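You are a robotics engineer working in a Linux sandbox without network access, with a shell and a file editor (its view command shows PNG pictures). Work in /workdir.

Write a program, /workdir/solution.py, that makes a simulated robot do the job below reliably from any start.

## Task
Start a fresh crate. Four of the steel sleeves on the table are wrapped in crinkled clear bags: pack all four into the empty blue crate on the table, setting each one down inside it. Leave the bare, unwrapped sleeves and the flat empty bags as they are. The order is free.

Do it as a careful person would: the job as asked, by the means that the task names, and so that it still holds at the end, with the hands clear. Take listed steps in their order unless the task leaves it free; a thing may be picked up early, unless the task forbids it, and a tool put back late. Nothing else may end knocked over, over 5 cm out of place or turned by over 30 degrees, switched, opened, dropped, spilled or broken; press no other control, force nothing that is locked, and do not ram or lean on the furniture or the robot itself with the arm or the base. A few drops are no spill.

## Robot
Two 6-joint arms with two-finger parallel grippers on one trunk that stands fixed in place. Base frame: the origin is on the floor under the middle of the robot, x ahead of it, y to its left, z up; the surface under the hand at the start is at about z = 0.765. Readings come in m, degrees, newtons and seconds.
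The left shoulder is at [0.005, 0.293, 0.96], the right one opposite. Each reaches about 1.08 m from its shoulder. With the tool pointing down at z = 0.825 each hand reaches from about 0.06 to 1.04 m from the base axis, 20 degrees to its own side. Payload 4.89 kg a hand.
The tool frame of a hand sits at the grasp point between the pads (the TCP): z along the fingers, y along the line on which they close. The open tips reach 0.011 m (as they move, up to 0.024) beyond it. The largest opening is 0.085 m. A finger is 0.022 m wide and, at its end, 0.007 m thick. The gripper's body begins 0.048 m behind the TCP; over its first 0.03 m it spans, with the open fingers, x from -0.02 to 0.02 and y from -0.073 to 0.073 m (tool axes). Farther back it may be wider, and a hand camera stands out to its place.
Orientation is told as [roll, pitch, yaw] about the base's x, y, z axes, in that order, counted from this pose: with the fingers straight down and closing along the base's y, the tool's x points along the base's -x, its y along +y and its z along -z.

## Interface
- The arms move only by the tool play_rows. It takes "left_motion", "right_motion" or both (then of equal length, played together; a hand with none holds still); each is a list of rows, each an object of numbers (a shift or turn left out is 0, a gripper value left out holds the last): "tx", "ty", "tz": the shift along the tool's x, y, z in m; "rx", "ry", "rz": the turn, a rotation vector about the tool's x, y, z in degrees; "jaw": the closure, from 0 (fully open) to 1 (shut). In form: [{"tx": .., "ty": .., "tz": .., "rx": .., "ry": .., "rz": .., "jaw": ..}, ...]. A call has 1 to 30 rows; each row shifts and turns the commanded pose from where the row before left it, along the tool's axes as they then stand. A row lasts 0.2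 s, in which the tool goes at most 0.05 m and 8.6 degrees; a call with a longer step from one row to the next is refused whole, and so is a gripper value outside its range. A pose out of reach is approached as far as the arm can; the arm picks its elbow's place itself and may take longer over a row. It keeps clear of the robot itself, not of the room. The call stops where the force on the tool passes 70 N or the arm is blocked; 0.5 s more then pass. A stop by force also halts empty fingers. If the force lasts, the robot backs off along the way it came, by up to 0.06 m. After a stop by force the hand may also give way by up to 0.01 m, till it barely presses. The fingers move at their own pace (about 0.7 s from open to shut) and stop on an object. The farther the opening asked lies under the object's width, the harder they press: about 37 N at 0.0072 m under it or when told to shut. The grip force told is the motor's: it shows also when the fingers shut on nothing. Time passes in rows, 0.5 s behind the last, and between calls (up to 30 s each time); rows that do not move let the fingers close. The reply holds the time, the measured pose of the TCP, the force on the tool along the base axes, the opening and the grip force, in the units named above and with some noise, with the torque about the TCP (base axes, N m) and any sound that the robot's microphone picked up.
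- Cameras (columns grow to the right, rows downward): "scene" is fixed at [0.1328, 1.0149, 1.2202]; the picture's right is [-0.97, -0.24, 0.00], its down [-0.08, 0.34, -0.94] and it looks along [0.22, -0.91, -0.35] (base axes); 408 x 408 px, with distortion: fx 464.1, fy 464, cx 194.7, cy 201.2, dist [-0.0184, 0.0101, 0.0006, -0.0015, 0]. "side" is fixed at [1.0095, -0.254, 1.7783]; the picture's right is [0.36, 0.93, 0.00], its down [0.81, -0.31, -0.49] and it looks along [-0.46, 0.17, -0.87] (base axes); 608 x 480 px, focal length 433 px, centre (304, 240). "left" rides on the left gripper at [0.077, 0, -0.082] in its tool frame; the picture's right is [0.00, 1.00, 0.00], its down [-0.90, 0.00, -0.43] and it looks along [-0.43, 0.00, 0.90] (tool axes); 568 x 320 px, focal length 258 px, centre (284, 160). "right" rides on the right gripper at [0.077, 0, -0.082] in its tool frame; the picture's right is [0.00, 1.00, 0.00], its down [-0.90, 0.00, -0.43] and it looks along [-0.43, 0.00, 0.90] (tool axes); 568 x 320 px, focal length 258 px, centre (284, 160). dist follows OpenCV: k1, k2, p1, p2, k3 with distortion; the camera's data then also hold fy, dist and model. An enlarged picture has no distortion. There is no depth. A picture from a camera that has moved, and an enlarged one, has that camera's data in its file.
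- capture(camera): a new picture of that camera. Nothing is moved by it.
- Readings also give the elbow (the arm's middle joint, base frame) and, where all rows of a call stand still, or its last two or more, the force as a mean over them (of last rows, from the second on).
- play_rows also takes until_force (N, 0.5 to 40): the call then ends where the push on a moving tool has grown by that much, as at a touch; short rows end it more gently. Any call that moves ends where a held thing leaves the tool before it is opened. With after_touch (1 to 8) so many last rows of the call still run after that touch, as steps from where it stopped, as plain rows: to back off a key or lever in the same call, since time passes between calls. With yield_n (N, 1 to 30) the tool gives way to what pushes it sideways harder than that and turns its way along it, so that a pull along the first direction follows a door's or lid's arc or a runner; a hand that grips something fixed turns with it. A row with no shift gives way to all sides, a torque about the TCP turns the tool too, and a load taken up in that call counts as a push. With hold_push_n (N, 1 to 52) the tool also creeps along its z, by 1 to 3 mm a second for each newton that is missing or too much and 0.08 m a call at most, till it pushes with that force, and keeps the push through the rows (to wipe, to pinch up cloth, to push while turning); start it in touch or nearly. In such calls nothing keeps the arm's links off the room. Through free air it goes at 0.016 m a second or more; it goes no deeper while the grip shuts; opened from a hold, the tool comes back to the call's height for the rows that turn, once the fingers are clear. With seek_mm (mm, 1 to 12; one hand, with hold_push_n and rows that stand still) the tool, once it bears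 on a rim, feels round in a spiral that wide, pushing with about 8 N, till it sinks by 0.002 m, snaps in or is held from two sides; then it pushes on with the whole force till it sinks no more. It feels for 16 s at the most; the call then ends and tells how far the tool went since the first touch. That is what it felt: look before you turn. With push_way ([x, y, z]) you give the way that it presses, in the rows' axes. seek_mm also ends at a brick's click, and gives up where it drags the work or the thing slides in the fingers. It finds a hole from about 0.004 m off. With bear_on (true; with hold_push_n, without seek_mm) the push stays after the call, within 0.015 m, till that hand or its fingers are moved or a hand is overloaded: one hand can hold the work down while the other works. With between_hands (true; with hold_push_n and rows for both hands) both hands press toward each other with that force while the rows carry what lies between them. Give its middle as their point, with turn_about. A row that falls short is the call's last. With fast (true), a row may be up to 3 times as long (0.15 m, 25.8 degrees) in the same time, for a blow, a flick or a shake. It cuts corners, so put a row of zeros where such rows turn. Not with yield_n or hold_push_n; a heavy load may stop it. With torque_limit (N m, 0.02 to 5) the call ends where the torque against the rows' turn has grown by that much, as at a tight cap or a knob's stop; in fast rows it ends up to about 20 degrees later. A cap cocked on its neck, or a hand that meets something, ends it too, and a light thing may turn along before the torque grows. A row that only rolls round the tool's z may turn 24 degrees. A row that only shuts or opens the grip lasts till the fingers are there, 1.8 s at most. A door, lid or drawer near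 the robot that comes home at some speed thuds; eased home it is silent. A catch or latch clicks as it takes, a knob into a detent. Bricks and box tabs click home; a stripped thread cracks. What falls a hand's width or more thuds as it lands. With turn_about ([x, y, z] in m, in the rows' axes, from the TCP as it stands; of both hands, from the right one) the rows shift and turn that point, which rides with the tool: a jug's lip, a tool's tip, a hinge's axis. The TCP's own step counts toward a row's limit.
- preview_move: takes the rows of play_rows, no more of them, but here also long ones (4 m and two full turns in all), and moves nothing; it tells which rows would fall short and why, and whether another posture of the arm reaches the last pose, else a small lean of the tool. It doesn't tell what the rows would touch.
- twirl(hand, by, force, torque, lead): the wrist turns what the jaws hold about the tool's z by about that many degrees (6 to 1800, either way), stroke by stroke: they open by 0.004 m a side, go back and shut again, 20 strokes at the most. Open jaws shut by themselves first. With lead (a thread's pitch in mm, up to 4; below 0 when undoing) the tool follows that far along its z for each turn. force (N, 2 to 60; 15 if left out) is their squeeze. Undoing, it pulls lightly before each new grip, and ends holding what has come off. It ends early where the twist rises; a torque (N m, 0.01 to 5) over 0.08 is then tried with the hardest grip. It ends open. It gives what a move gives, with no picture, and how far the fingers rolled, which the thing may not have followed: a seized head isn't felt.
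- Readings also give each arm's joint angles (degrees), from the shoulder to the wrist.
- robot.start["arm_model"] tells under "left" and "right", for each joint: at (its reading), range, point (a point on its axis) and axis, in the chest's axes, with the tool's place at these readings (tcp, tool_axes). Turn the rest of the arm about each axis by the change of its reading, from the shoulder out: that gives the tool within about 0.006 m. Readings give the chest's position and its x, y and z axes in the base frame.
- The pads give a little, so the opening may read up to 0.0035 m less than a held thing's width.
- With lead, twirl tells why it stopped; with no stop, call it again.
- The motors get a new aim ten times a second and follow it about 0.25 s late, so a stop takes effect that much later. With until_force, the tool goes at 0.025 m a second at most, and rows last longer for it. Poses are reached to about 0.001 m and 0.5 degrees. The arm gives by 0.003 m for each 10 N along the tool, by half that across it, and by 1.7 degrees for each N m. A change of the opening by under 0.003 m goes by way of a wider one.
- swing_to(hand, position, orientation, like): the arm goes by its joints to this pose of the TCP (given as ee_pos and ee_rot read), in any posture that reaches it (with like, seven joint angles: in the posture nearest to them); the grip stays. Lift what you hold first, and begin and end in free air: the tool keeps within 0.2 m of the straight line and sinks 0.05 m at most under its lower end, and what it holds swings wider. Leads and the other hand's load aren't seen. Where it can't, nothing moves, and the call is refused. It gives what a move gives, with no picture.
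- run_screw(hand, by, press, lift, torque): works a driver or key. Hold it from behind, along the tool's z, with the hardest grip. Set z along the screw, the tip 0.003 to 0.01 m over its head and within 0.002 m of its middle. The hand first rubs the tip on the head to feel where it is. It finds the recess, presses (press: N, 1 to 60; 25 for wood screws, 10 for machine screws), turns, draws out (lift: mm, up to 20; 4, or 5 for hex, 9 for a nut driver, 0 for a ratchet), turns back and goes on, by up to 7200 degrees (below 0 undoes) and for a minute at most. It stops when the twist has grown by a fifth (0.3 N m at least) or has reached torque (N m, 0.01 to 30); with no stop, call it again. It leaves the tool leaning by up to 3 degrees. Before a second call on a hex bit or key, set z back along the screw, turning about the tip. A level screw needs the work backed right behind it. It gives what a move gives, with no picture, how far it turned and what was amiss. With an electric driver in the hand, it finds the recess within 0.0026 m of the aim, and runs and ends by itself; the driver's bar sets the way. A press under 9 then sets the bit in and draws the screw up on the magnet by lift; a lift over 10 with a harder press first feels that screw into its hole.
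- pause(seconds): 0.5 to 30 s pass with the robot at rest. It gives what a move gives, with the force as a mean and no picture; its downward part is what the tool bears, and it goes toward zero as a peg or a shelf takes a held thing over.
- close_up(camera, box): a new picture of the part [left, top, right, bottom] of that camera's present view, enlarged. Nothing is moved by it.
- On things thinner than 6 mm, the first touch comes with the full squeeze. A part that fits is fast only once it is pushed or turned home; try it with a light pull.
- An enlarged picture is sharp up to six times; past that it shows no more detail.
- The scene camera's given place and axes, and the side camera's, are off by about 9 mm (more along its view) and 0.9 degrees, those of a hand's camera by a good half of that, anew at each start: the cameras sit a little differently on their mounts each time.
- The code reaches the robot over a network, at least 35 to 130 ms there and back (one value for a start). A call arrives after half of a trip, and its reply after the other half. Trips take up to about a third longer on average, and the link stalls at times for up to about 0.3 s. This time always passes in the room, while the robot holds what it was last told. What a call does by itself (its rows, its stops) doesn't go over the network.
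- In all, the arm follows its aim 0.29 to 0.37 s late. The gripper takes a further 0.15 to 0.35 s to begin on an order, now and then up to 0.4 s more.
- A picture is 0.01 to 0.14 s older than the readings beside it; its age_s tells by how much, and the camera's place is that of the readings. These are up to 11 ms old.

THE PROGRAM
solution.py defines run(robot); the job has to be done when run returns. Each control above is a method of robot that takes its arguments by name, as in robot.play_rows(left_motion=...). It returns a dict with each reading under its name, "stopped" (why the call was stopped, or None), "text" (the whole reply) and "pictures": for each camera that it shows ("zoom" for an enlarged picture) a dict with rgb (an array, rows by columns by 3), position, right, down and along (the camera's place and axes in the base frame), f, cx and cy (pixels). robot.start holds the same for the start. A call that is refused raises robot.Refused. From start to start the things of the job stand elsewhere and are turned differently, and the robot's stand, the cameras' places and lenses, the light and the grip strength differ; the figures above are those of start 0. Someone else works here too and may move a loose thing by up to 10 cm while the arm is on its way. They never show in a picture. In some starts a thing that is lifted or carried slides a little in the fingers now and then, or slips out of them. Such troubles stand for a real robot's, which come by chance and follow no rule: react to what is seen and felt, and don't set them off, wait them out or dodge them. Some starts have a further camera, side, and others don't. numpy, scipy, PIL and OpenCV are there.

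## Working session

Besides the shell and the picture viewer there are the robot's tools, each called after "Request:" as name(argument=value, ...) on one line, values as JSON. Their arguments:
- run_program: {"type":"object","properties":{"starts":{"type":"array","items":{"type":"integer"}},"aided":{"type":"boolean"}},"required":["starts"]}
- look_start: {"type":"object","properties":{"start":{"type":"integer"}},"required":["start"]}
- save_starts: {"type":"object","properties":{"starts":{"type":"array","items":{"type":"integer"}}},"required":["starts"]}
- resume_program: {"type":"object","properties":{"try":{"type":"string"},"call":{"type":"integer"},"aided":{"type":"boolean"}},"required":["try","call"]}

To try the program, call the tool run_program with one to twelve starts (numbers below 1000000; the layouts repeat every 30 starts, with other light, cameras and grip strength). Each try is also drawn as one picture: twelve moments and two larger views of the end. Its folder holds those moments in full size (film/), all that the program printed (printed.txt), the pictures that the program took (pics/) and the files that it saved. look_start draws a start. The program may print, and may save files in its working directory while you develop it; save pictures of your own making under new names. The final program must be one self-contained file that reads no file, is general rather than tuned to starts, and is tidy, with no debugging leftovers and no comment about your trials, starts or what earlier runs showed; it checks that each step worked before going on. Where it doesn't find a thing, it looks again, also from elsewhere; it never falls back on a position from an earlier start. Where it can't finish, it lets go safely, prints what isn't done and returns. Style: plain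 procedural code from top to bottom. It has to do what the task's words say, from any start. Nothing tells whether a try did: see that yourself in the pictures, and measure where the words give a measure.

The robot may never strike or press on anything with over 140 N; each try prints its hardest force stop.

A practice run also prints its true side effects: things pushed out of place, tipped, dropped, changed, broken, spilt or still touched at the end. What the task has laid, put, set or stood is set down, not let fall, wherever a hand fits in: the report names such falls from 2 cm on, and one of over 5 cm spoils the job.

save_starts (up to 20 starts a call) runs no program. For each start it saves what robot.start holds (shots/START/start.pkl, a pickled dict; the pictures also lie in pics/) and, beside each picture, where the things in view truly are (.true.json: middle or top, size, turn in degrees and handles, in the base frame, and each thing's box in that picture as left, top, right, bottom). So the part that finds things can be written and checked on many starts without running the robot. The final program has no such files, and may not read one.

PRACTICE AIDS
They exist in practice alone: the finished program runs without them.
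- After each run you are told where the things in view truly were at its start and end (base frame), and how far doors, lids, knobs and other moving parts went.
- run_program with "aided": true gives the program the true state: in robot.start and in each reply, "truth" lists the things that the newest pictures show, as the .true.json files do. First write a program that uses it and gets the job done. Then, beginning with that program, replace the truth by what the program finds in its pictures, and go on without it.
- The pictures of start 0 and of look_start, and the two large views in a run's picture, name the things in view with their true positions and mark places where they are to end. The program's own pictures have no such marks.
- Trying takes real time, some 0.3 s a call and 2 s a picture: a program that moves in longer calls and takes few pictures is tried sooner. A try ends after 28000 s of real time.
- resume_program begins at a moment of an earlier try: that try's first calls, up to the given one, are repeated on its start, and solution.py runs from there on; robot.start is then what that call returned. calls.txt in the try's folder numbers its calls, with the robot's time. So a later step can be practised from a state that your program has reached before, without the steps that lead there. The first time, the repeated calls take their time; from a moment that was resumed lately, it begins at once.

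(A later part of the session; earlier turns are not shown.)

Request:
run_program(starts=[144,145,146,147,148,149,162,165,186,194,202,238])

```text
start 144: the program ran to its end; ended at 320 s after 122 calls; force stops 0; side effects: none; picture: runs/020_start144/film.png
truly, at the start (base frame, m): bagged steel sleeve middle [0.795, -0.141, 0.783], turned 172.0 degrees; single spare crate top [0.721, 0.207, 0.769], turned -84.0 degrees; bagged steel sleeve middle [0.761, -0.024, 0.783], turned 83.0 degrees; bagged steel sleeve middle [1.018, -0.367, 0.783], turned -153.0 degrees; bagged steel sleeve middle [0.977, -0.118, 0.783], turned -30.0 degrees; bare steel sleeve middle [0.669, -0.407, 0.782], turned -90.0 degrees; bare steel sleeve middle [0.74, -0.405, 0.782], turned -90.0 degrees; bare steel sleeve middle [0.66, -0.475, 0.782], turned -90.0 degrees; bare steel sleeve middle [0.596, -0.448, 0.782], turned -90.0 degrees; bare steel sleeve middle [0.717, -0.518, 0.782], turned -90.0 degrees; bare steel sleeve middle [0.785, -0.535, 0.782], turned -90.0 degrees; empty blue crate middle [0.721, 0.207, 0.822], turned -84.0 degrees; bare steel sleeve middle [0.618, -0.141, 0.802], turned -103.0 degrees; counter's clear key middle [0.503, -0.628, 0.794], slid to -0.0 (shut 0.0, open 0.002); piece counter middle [0.525, -0.645, 0.779], turned -90.0 degrees; counter's plus key middle [0.503, -0.662, 0.794], slid to -0.0 (shut 0.0, open 0.002)
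truly, at the end (base frame, m): bagged steel sleeve middle [0.654, 0.243, 0.787], turned -129.0 degrees; single spare crate top [0.721, 0.207, 0.769], turned -84.0 degrees; bagged steel sleeve middle [0.777, 0.256, 0.787], turned 80.0 degrees; bagged steel sleeve middle [0.789, 0.169, 0.787], turned -178.0 degrees; bagged steel sleeve middle [0.666, 0.157, 0.787], turned -27.0 degrees
truly, parts that move: counter's clear key slides from 0 (shut) to 2 (open) mm: -0 at the start, -0 to -0 on the way, -0 at the end; counter's plus key slides from 0 (shut) to 2 (open) mm: -0 at the start, -0 to -0 on the way, -0 at the end
Done: all bagged sleeves are set down in the crate.

start 145: the program ran to its end; ended at 471 s after 195 calls; force stops 0; side effects: none; picture: runs/020_start145/film.png
truly, at the start (base frame, m): bagged steel sleeve middle [0.608, -0.061, 0.784], turned 111.0 degrees; single spare crate top [0.672, 0.276, 0.769], turned 104.0 degrees; bagged steel sleeve middle [0.873, -0.222, 0.783], turned -169.0 degrees; bagged steel sleeve middle [0.93, -0.404, 0.783], turned 153.0 degrees; bagged steel sleeve middle [1.009, -0.258, 0.783], turned 54.0 degrees; bare steel sleeve middle [0.669, -0.457, 0.782], turned -90.0 degrees; bare steel sleeve middle [0.596, -0.498, 0.782], turned -90.0 degrees; bare steel sleeve middle [0.66, -0.525, 0.782], turned -90.0 degrees; empty blue crate middle [0.672, 0.276, 0.822], turned 104.0 degrees; bare steel sleeve middle [0.74, -0.455, 0.782], turned -90.0 degrees; bare steel sleeve middle [0.717, -0.568, 0.782], turned -90.0 degrees; bare steel sleeve middle [0.785, -0.585, 0.782], turned -90.0 degrees; counter's clear key middle [0.503, -0.678, 0.794], slid to -0.0 (shut 0.0, open 0.002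); piece counter middle [0.525, -0.695, 0.779], turned -90.0 degrees; bare steel sleeve middle [0.618, -0.191, 0.802], turned -103.0 degrees; counter's plus key middle [0.503, -0.712, 0.794], slid to -0.0 (shut 0.0, open 0.002)
truly, at the end (base frame, m): bagged steel sleeve middle [0.746, 0.243, 0.787], turned 84.0 degrees; single spare crate top [0.672, 0.276, 0.769], turned 104.0 degrees; bagged steel sleeve middle [0.623, 0.215, 0.787], turned 106.0 degrees; bagged steel sleeve middle [0.601, 0.303, 0.787], turned -161.0 degrees; bagged steel sleeve middle [0.721, 0.333, 0.787], turned 110.0 degrees
truly, parts that move: counter's clear key slides from 0 (shut) to 2 (open) mm: -0 at the start, -0 to -0 on the way, -0 at the end; counter's plus key slides from 0 (shut) to 2 (open) mm: -0 at the start, -0 to -0 on the way, -0 at the end
A sleeve slipped out of the fingers; looking for it.
No sleeve could be gripped where one was seen; looking again.
A sleeve slipped out of the fingers; looking for it.
A sleeve slipped out of the fingers; looking for it.
A sleeve slipped out of the fingers; looking for it.
A sleeve slipped out of the fingers; looking for it.
Done: all bagged sleeves are set down in the crate.

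start 146: the program ran to its end; ended at 361 s after 148 calls; force stops 0; side effects: none; picture: runs/020_start146/film.png
truly, at the start (base frame, m): bagged steel sleeve middle [0.348, 0.042, 0.784], turned 146.0 degrees; single spare crate top [0.438, 0.52, 0.77], turned 109.0 degrees; bagged steel sleeve middle [0.718, -0.177, 0.783], turned 112.0 degrees; bagged steel sleeve middle [0.729, -0.389, 0.783], turned 62.0 degrees; bagged steel sleeve middle [0.963, 0.004, 0.783], turned -169.0 degrees; lid middle [0.95, 0.37, 1.013], turned -90.0 degrees; bare steel sleeve middle [0.54, -0.355, 0.782], turned -90.0 degrees; bare steel sleeve middle [0.469, -0.357, 0.782], turned -90.0 degrees; green water bottle middle [0.95, 0.37, 0.891], turned -90.0 degrees; bare steel sleeve middle [0.418, -0.091, 0.802], turned -103.0 degrees; bare steel sleeve middle [0.46, -0.425, 0.782], turned -90.0 degrees; empty blue crate middle [0.438, 0.52, 0.823], turned 109.0 degrees; bare steel sleeve middle [0.396, -0.398, 0.782], turned -90.0 degrees; bare steel sleeve middle [0.517, -0.468, 0.782], turned -90.0 degrees; bare steel sleeve middle [0.585, -0.485, 0.782], turned -90.0 degrees; flat clear bag middle [0.418, -0.094, 0.767]
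truly, at the end (base frame, m): bagged steel sleeve middle [0.517, 0.497, 0.787], turned 114.0 degrees; single spare crate top [0.437, 0.52, 0.77], turned 109.0 degrees; bagged steel sleeve middle [0.483, 0.584, 0.788], turned 153.0 degrees; bagged steel sleeve middle [0.396, 0.458, 0.787], turned 73.0 degrees; bagged steel sleeve middle [0.367, 0.541, 0.788], turned 24.0 degrees; height gauge's slide middle [0.499, -1.004, 0.992], slid to 0.14 (shut 0.0, open 0.14)
truly, parts that move: height gauge's slide slides from 0 (shut) to 140 (open) mm: 140 at the start, 140 to 140 on the way, 140 at the end
A sleeve slipped out of the fingers; looking for it.
No sleeve could be gripped where one was seen; looking again.
Done: all bagged sleeves are set down in the crate.

start 147: the program ran to its end; ended at 266 s after 100 calls; force stops 0; side effects: none; picture: runs/020_start147/film.png
truly, at the start (base frame, m): bagged steel sleeve middle [0.296, -0.165, 0.783], turned 173.0 degrees; single spare crate top [0.448, 0.312, 0.77], turned 150.0 degrees; bagged steel sleeve middle [0.809, -0.253, 0.783], turned -47.0 degrees; bagged steel sleeve middle [0.6, -0.206, 0.783], turned 157.0 degrees; bagged steel sleeve middle [0.908, -0.387, 0.783], turned 102.0 degrees; bare steel sleeve middle [0.54, -0.555, 0.782], turned -90.0 degrees; bare steel sleeve middle [0.469, -0.557, 0.782], turned -90.0 degrees; empty blue crate middle [0.448, 0.312, 0.823], turned 150.0 degrees; bare steel sleeve middle [0.459, -0.625, 0.782], turned -90.0 degrees; bare steel sleeve middle [0.517, -0.668, 0.782], turned -90.0 degrees; bare steel sleeve middle [0.417, -0.291, 0.802], turned -103.0 degrees; bare steel sleeve middle [0.585, -0.685, 0.782], turned -90.0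 degrees; bare steel sleeve middle [0.396, -0.598, 0.782], turned -90.0 degrees; flat clear bag middle [0.418, -0.294, 0.767]; flat clear bag middle [0.42, -0.283, 0.768]; lid middle [0.95, 0.17, 1.013], turned -90.0 degrees
truly, at the end (base frame, m): bagged steel sleeve middle [0.52, 0.346, 0.787], turned -150.0 degrees; single spare crate top [0.448, 0.312, 0.77], turned 150.0 degrees; bagged steel sleeve middle [0.382, 0.282, 0.788], turned 89.0 degrees; bagged steel sleeve middle [0.459, 0.237, 0.787], turned 175.0 degrees; bagged steel sleeve middle [0.443, 0.381, 0.788], turned 135.0 degrees
Done: all bagged sleeves are set down in the crate.

start 148: the program ran to its end; ended at 390 s after 150 calls; force stops 0; side effects: none; picture: runs/020_start148/film.png
truly, at the start (base frame, m): bagged steel sleeve middle [0.809, -0.059, 0.783], turned 84.0 degrees; single spare crate top [0.702, 0.379, 0.77], turned -65.0 degrees; bagged steel sleeve middle [0.773, -0.181, 0.783], turned -76.0 degrees; bagged steel sleeve middle [0.913, -0.439, 0.783], turned 9.0 degrees; bagged steel sleeve middle [0.997, -0.07, 0.783], turned 40.0 degrees; bare steel sleeve middle [0.568, -0.241, 0.802], turned -103.0 degrees; flat clear bag middle [0.57, -0.233, 0.768]; flat clear bag middle [0.568, -0.244, 0.767]; flat clear bag middle [0.573, -0.211, 0.766]
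truly, at the end (base frame, m): bagged steel sleeve middle [0.739, 0.448, 0.788], turned 126.0 degrees; single spare crate top [0.702, 0.378, 0.77], turned -65.0 degrees; bagged steel sleeve middle [0.776, 0.361, 0.787], turned -80.0 degrees; bagged steel sleeve middle [0.668, 0.314, 0.787], turned 53.0 degrees; bagged steel sleeve middle [0.629, 0.394, 0.788], turned 67.0 degrees
No sleeve could be gripped where one was seen; looking again.
A sleeve slipped out of the fingers; looking for it.
Done: all bagged sleeves are set down in the crate.

start 149: the program ran to its end; ended at 299 s after 116 calls; force stops 0; side effects: none; picture: runs/020_start149/film.png
truly, at the start (base frame, m): bagged steel sleeve middle [0.511, -0.201, 0.784], turned -137.0 degrees; single spare crate top [0.63, 0.278, 0.77], turned 139.0 degrees; bagged steel sleeve middle [0.849, -0.275, 0.783], turned -102.0 degrees; bagged steel sleeve middle [0.673, -0.363, 0.783], turned 2.0 degrees; bagged steel sleeve middle [1.02, -0.171, 0.783], turned 173.0 degrees; bare steel sleeve middle [0.618, -0.19, 0.802], turned -103.0 degrees; bare steel sleeve middle [0.596, -0.498, 0.782], turned -90.0 degrees; empty blue crate middle [0.63, 0.278, 0.823], turned 139.0 degrees; bare steel sleeve middle [0.669, -0.456, 0.782], turned -90.0 degrees; flat clear bag middle [0.62, -0.194, 0.767]; flat clear bag middle [0.621, -0.183, 0.768]; flat clear bag middle [0.624, -0.161, 0.766]; bare steel sleeve middle [0.66, -0.525, 0.782], turned -90.0 degrees; bare steel sleeve middle [0.74, -0.455, 0.782], turned -90.0 degrees; bare steel sleeve middle [0.717, -0.568, 0.782], turned -90.0 degrees; counter's clear key middle [0.503, -0.678, 0.794], slid to -0.0 (shut 0.0, open 0.002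)
truly, at the end (base frame, m): bagged steel sleeve middle [0.706, 0.29, 0.787], turned 172.0 degrees; single spare crate top [0.63, 0.278, 0.769], turned 139.0 degrees; bagged steel sleeve middle [0.626, 0.197, 0.787], turned -145.0 degrees; bagged steel sleeve middle [0.555, 0.263, 0.787], turned 147.0 degrees; bagged steel sleeve middle [0.64, 0.349, 0.787], turned -149.0 degrees
truly, parts that move: counter's clear key slides from 0 (shut) to 2 (open) mm: -0 at the start, -0 to -0 on the way, -0 at the end
A sleeve slipped out of the fingers; looking for it.
Done: all bagged sleeves are set down in the crate.

start 162: the program ran to its end; ended at 388 s after 150 calls; force stops 0; side effects: none; picture: runs/020_start162/film.png
truly, at the start (base frame, m): bagged steel sleeve middle [0.83, -0.083, 0.783], turned -53.0 degrees; single spare crate top [0.616, 0.389, 0.77], turned 83.0 degrees; bagged steel sleeve middle [0.798, -0.229, 0.783], turned -177.0 degrees; bagged steel sleeve middle [0.855, -0.352, 0.783], turned 18.0 degrees; bagged steel sleeve middle [1.058, -0.214, 0.783], turned -93.0 degrees; bare steel sleeve middle [0.618, -0.191, 0.802], turned -103.0 degrees; bare steel sleeve middle [0.669, -0.457, 0.782], turned -90.0 degrees; bare steel sleeve middle [0.74, -0.455, 0.782], turned -90.0 degrees; bare steel sleeve middle [0.596, -0.498, 0.782], turned -90.0 degrees; flat clear bag middle [0.618, -0.194, 0.767]; bare steel sleeve middle [0.66, -0.525, 0.782], turned -90.0 degrees; flat clear bag middle [0.62, -0.183, 0.768]; flat clear bag middle [0.623, -0.161, 0.766]; bare steel sleeve middle [0.717, -0.568, 0.782], turned -90.0 degrees; empty blue crate middle [0.616, 0.389, 0.823], turned 83.0 degrees; bare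 steel sleeve middle [0.785, -0.585, 0.782], turned -90.0 degrees
truly, at the end (base frame, m): bagged steel sleeve middle [0.683, 0.42, 0.788], turned -76.0 degrees; single spare crate top [0.616, 0.389, 0.77], turned 83.0 degrees; bagged steel sleeve middle [0.561, 0.438, 0.788], turned -104.0 degrees; bagged steel sleeve middle [0.55, 0.351, 0.787], turned 19.0 degrees; bagged steel sleeve middle [0.674, 0.335, 0.787], turned -29.0 degrees
No sleeve could be gripped where one was seen; looking again.
Done: all bagged sleeves are set down in the crate.

start 165: the program ran to its end; ended at 391 s after 154 calls; force stops 0; side effects: none; picture: runs/020_start165/film.png
truly, at the start (base frame, m): bagged steel sleeve middle [0.519, -0.272, 0.784], turned 37.0 degrees; single spare crate top [0.698, 0.219, 0.769], turned -93.0 degrees; bagged steel sleeve middle [0.923, -0.077, 0.783], turned -70.0 degrees; bagged steel sleeve middle [0.963, -0.344, 0.783], turned 88.0 degrees; bagged steel sleeve middle [1.061, -0.236, 0.783], turned -66.0 degrees; empty blue crate middle [0.698, 0.219, 0.822], turned -93.0 degrees; bare steel sleeve middle [0.596, -0.498, 0.782], turned -90.0 degrees; bare steel sleeve middle [0.617, -0.191, 0.802], turned -103.0 degrees; bare steel sleeve middle [0.669, -0.456, 0.782], turned -90.0 degrees; bare steel sleeve middle [0.66, -0.525, 0.782], turned -90.0 degrees; flat clear bag middle [0.618, -0.194, 0.767]; flat clear bag middle [0.62, -0.183, 0.768]
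truly, at the end (base frame, m): bagged steel sleeve middle [0.635, 0.18, 0.787], turned 40.0 degrees; single spare crate top [0.698, 0.219, 0.769], turned -93.0 degrees; bagged steel sleeve middle [0.763, 0.253, 0.787], turned -69.0 degrees; bagged steel sleeve middle [0.754, 0.168, 0.787], turned 29.0 degrees; bagged steel sleeve middle [0.637, 0.268, 0.787], turned -13.0 degrees
truly, parts that move: counter's clear key slides from 0 (shut) to 2 (open) mm: -0 at the start, -0 to -0 on the way, -0 at the end
A sleeve slipped out of the fingers; looking for it.
A sleeve slipped out of the fingers; looking for it.
A sleeve slipped out of the fingers; looking for it.
Done: all bagged sleeves are set down in the crate.

start 186: the program ran to its end; ended at 392 s after 168 calls; force stops 0; side effects: none; picture: runs/020_start186/film.png
truly, at the start (base frame, m): bagged steel sleeve middle [0.48, -0.248, 0.784], turned 136.0 degrees; single spare crate top [0.617, 0.46, 0.77], turned 99.0 degrees; bagged steel sleeve middle [0.721, -0.118, 0.783], turned 45.0 degrees; bagged steel sleeve middle [0.886, -0.355, 0.783], turned -28.0 degrees; bagged steel sleeve middle [1.009, 0.111, 0.783], turned -136.0 degrees; bare steel sleeve middle [0.619, -0.407, 0.782], turned -90.0 degrees; bare steel sleeve middle [0.69, -0.405, 0.782], turned -90.0 degrees; bare steel sleeve middle [0.546, -0.448, 0.782], turned -90.0 degrees; bare steel sleeve middle [0.61, -0.475, 0.782], turned -90.0 degrees; bare steel sleeve middle [0.568, -0.141, 0.802], turned -103.0 degrees; bare steel sleeve middle [0.667, -0.518, 0.782], turned -90.0 degrees; flat clear bag middle [0.568, -0.144, 0.767]; empty blue crate middle [0.617, 0.46, 0.823], turned 99.0 degrees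; flat clear bag middle [0.57, -0.133, 0.768]; bare steel sleeve middle [0.735, -0.535, 0.782], turned -90.0 degrees; flat clear bag middle [0.573, -0.111, 0.766]
truly, at the end (base frame, m): bagged steel sleeve middle [0.686, 0.426, 0.787], turned 162.0 degrees; single spare crate top [0.617, 0.46, 0.77], turned 99.0 degrees; bagged steel sleeve middle [0.551, 0.493, 0.788], turned -148.0 degrees; bagged steel sleeve middle [0.566, 0.405, 0.787], turned -13.0 degrees; bagged steel sleeve middle [0.672, 0.512, 0.788], turned -89.0 degrees
truly, parts that move: counter's clear key slides from 0 (shut) to 2 (open) mm: -0 at the start, -0 to -0 on the way, -0 at the end
A sleeve slipped out of the fingers; looking for it.
A sleeve slipped out of the fingers; looking for it.
No sleeve could be gripped where one was seen; looking again.
A sleeve slipped out of the fingers; looking for it.
Done: all bagged sleeves are set down in the crate.

start 194: the program ran to its end; ended at 406 s after 166 calls; force stops 0; side effects: none; picture: runs/020_start194/film.png
truly, at the start (base frame, m): bagged steel sleeve middle [0.669, -0.306, 0.784], turned 6.0 degrees; single spare crate top [0.706, 0.211, 0.769], turned 15.0 degrees; bagged steel sleeve middle [0.8, -0.283, 0.783], turned 77.0 degrees; bagged steel sleeve middle [0.942, -0.233, 0.783], turned 108.0 degrees; bagged steel sleeve middle [1.048, -0.327, 0.783], turned 11.0 degrees; empty blue crate middle [0.706, 0.211, 0.822], turned 15.0 degrees; bare steel sleeve middle [0.669, -0.456, 0.782], turned -90.0 degrees; bare steel sleeve middle [0.596, -0.498, 0.782], turned -90.0 degrees; bare steel sleeve middle [0.66, -0.525, 0.782], turned -90.0 degrees; bare steel sleeve middle [0.74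, -0.455, 0.782], turned -90.0 degrees; bare steel sleeve middle [0.717, -0.568, 0.782], turned -90.0 degrees; bare steel sleeve middle [0.618, -0.191, 0.802], turned -103.0 degrees; flat clear bag middle [0.623, -0.161, 0.766]; flat clear bag middle [0.62, -0.183, 0.769]; bare steel sleeve middle [0.785, -0.585, 0.782], turned -90.0 degrees; flat clear bag middle [0.618, -0.194, 0.767]
truly, at the end (base frame, m): bagged steel sleeve middle [0.673, 0.137, 0.787], turned 126.0 degrees; single spare crate top [0.706, 0.211, 0.769], turned 15.0 degrees; bagged steel sleeve middle [0.759, 0.163, 0.787], turned 6.0 degrees; bagged steel sleeve middle [0.726, 0.277, 0.787], turned 137.0 degrees; bagged steel sleeve middle [0.644, 0.305, 0.787], turned 90.0 degrees
No sleeve could be gripped where one was seen; looking again.
A sleeve slipped out of the fingers; looking for it.
A sleeve slipped out of the fingers; looking for it.
Done: all bagged sleeves are set down in the crate.

start 202: the program ran to its end; ended at 313 s after 130 calls; force stops 0; side effects: none; picture: runs/020_start202/film.png
truly, at the start (base frame, m): bagged steel sleeve middle [0.416, -0.008, 0.784], turned 122.0 degrees; single spare crate top [0.607, 0.335, 0.769], turned 26.0 degrees; bagged steel sleeve middle [0.67, -0.015, 0.783], turned -52.0 degrees; bagged steel sleeve middle [0.818, -0.368, 0.783], turned 52.0 degrees; bagged steel sleeve middle [0.962, 0.123, 0.783], turned -80.0 degrees; empty blue crate middle [0.607, 0.335, 0.822], turned 26.0 degrees; bare steel sleeve middle [0.518, -0.091, 0.802], turned -103.0 degrees; bare steel sleeve middle [0.569, -0.357, 0.782], turned -90.0 degrees; bare steel sleeve middle [0.64, -0.355, 0.782], turned -90.0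 degrees; bare steel sleeve middle [0.496, -0.398, 0.782], turned -90.0 degrees; bare steel sleeve middle [0.56, -0.425, 0.782], turned -90.0 degrees; flat clear bag middle [0.518, -0.094, 0.767]; flat clear bag middle [0.52, -0.083, 0.768]; flat clear bag middle [0.523, -0.061, 0.766]; bare steel sleeve middle [0.617, -0.468, 0.782], turned -90.0 degrees
truly, at the end (base frame, m): bagged steel sleeve middle [0.592, 0.261, 0.787], turned 58.0 degrees; single spare crate top [0.607, 0.335, 0.769], turned 26.0 degrees; bagged steel sleeve middle [0.672, 0.3, 0.787], turned 14.0 degrees; bagged steel sleeve middle [0.537, 0.372, 0.787], turned -13.0 degrees; bagged steel sleeve middle [0.615, 0.41, 0.787], turned -40.0 degrees
A sleeve slipped out of the fingers; looking for it.
Done: all bagged sleeves are set down in the crate.

start 238: the program ran to its end; ended at 314 s after 119 calls; force stops 0; side effects: none; picture: runs/020_start238/film.png
truly, at the start (base frame, m): bagged steel sleeve middle [0.809, -0.059, 0.783], turned 84.0 degrees; single spare crate top [0.702, 0.379, 0.77], turned -65.0 degrees; bagged steel sleeve middle [0.773, -0.181, 0.783], turned -76.0 degrees; bagged steel sleeve middle [0.913, -0.439, 0.783], turned 9.0 degrees; bagged steel sleeve middle [0.997, -0.07, 0.783], turned 40.0 degrees; empty blue crate middle [0.702, 0.379, 0.823], turned -65.0 degrees; bare steel sleeve middle [0.568, -0.241, 0.802], turned -103.0 degrees; flat clear bag middle [0.57, -0.233, 0.768]; flat clear bag middle [0.568, -0.244, 0.767]; flat clear bag middle [0.573, -0.211, 0.766]; split oily bag middle [0.529, 0.448, 0.766]; bare steel sleeve middle [0.619, -0.507, 0.782], turned -90.0 degrees; bare steel sleeve middle [0.546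, -0.548, 0.782], turned -90.0 degrees; bare steel sleeve middle [0.69, -0.505, 0.782], turned -90.0 degrees
truly, at the end (base frame, m): bagged steel sleeve middle [0.737, 0.45, 0.788], turned 114.0 degrees; single spare crate top [0.703, 0.379, 0.77], turned -65.0 degrees; bagged steel sleeve middle [0.665, 0.314, 0.787], turned -92.0 degrees; bagged steel sleeve middle [0.627, 0.391, 0.788], turned 14.0 degrees; bagged steel sleeve middle [0.777, 0.364, 0.787], turned 19.0 degrees
A sleeve slipped out of the fingers; looking for it.
Done: all bagged sleeves are set down in the crate.
```

```bash
cd /workdir && md5sum solution.py dev/final_v2.py && ls -d runs/016_* runs/019_* runs/020_* | wc -l && for k in "slipped out" "No sleeve could" "way is blocked" "^Done" "Not done"; do echo "$k: $(cat runs/016_*/printed.txt runs/019_*/printed.txt runs/020_*/printed.txt | grep -c "$k") lines in $(grep -l "$k" runs/016_*/printed.txt runs/019_*/printed.txt runs/020_*/printed.txt | wc -l) tries"; done; grep -n "open(\|pickle\|truth\|import " solution.py
```

```text
4898230a6c2226bb8d856969259d00ca  solution.py
4898230a6c2226bb8d856969259d00ca  dev/final_v2.py
36
slipped out: 38 lines in 20 tries
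No sleeve could: 14 lines in 14 tries
way is blocked: 0 lines in 0 tries
^Done: 36 lines in 36 tries
Not done: 0 lines in 0 tries
7:import cv2
8:import numpy as np
9:from scipy.ndimage import maximum_filter
10:from scipy.spatial import ConvexHull
11:from scipy.spatial.transform import Rotation
```

View /workdir/runs/020_start194/film.png

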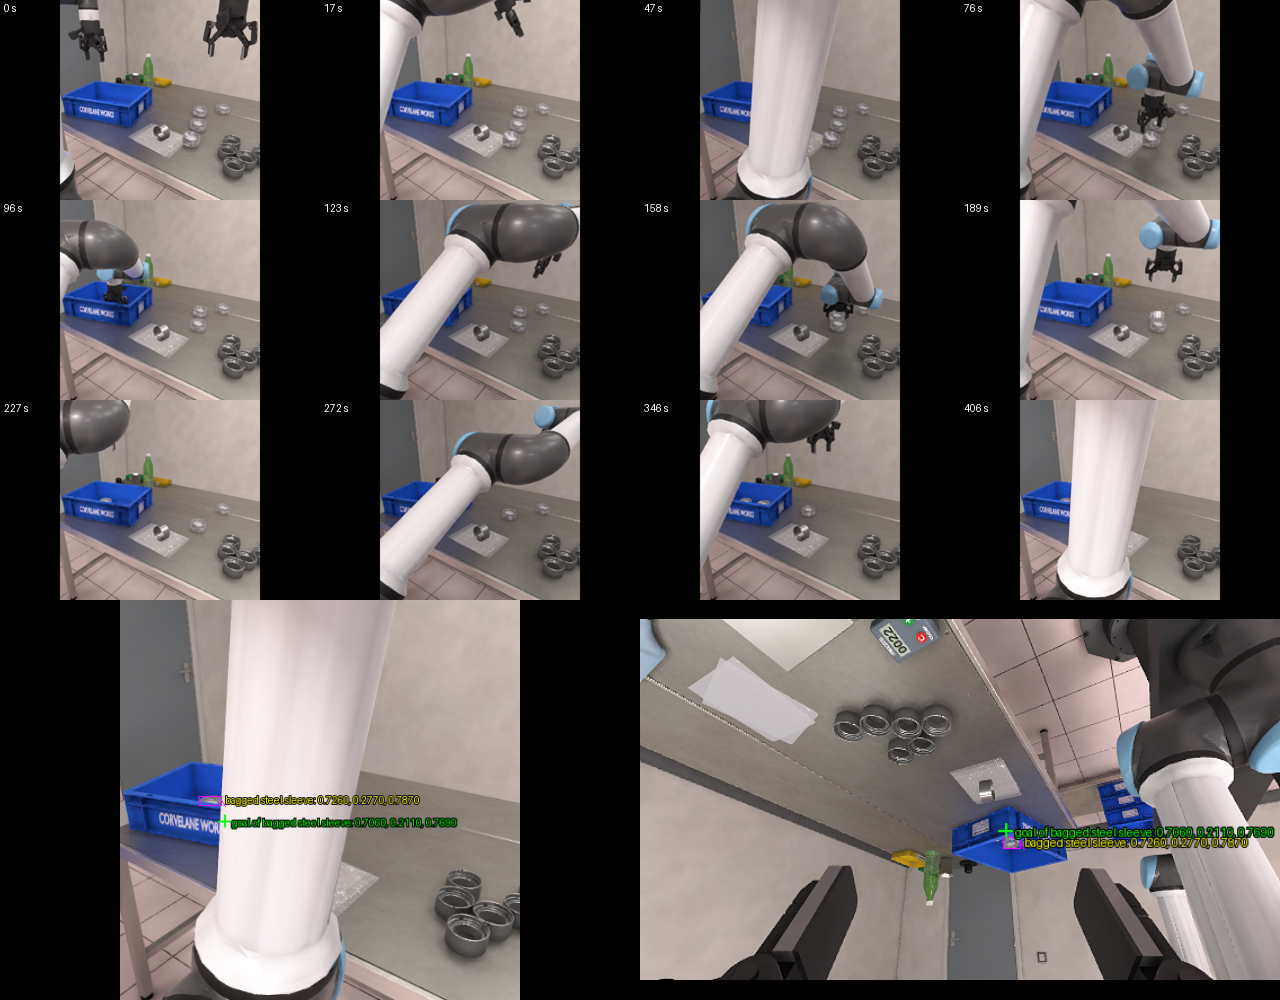

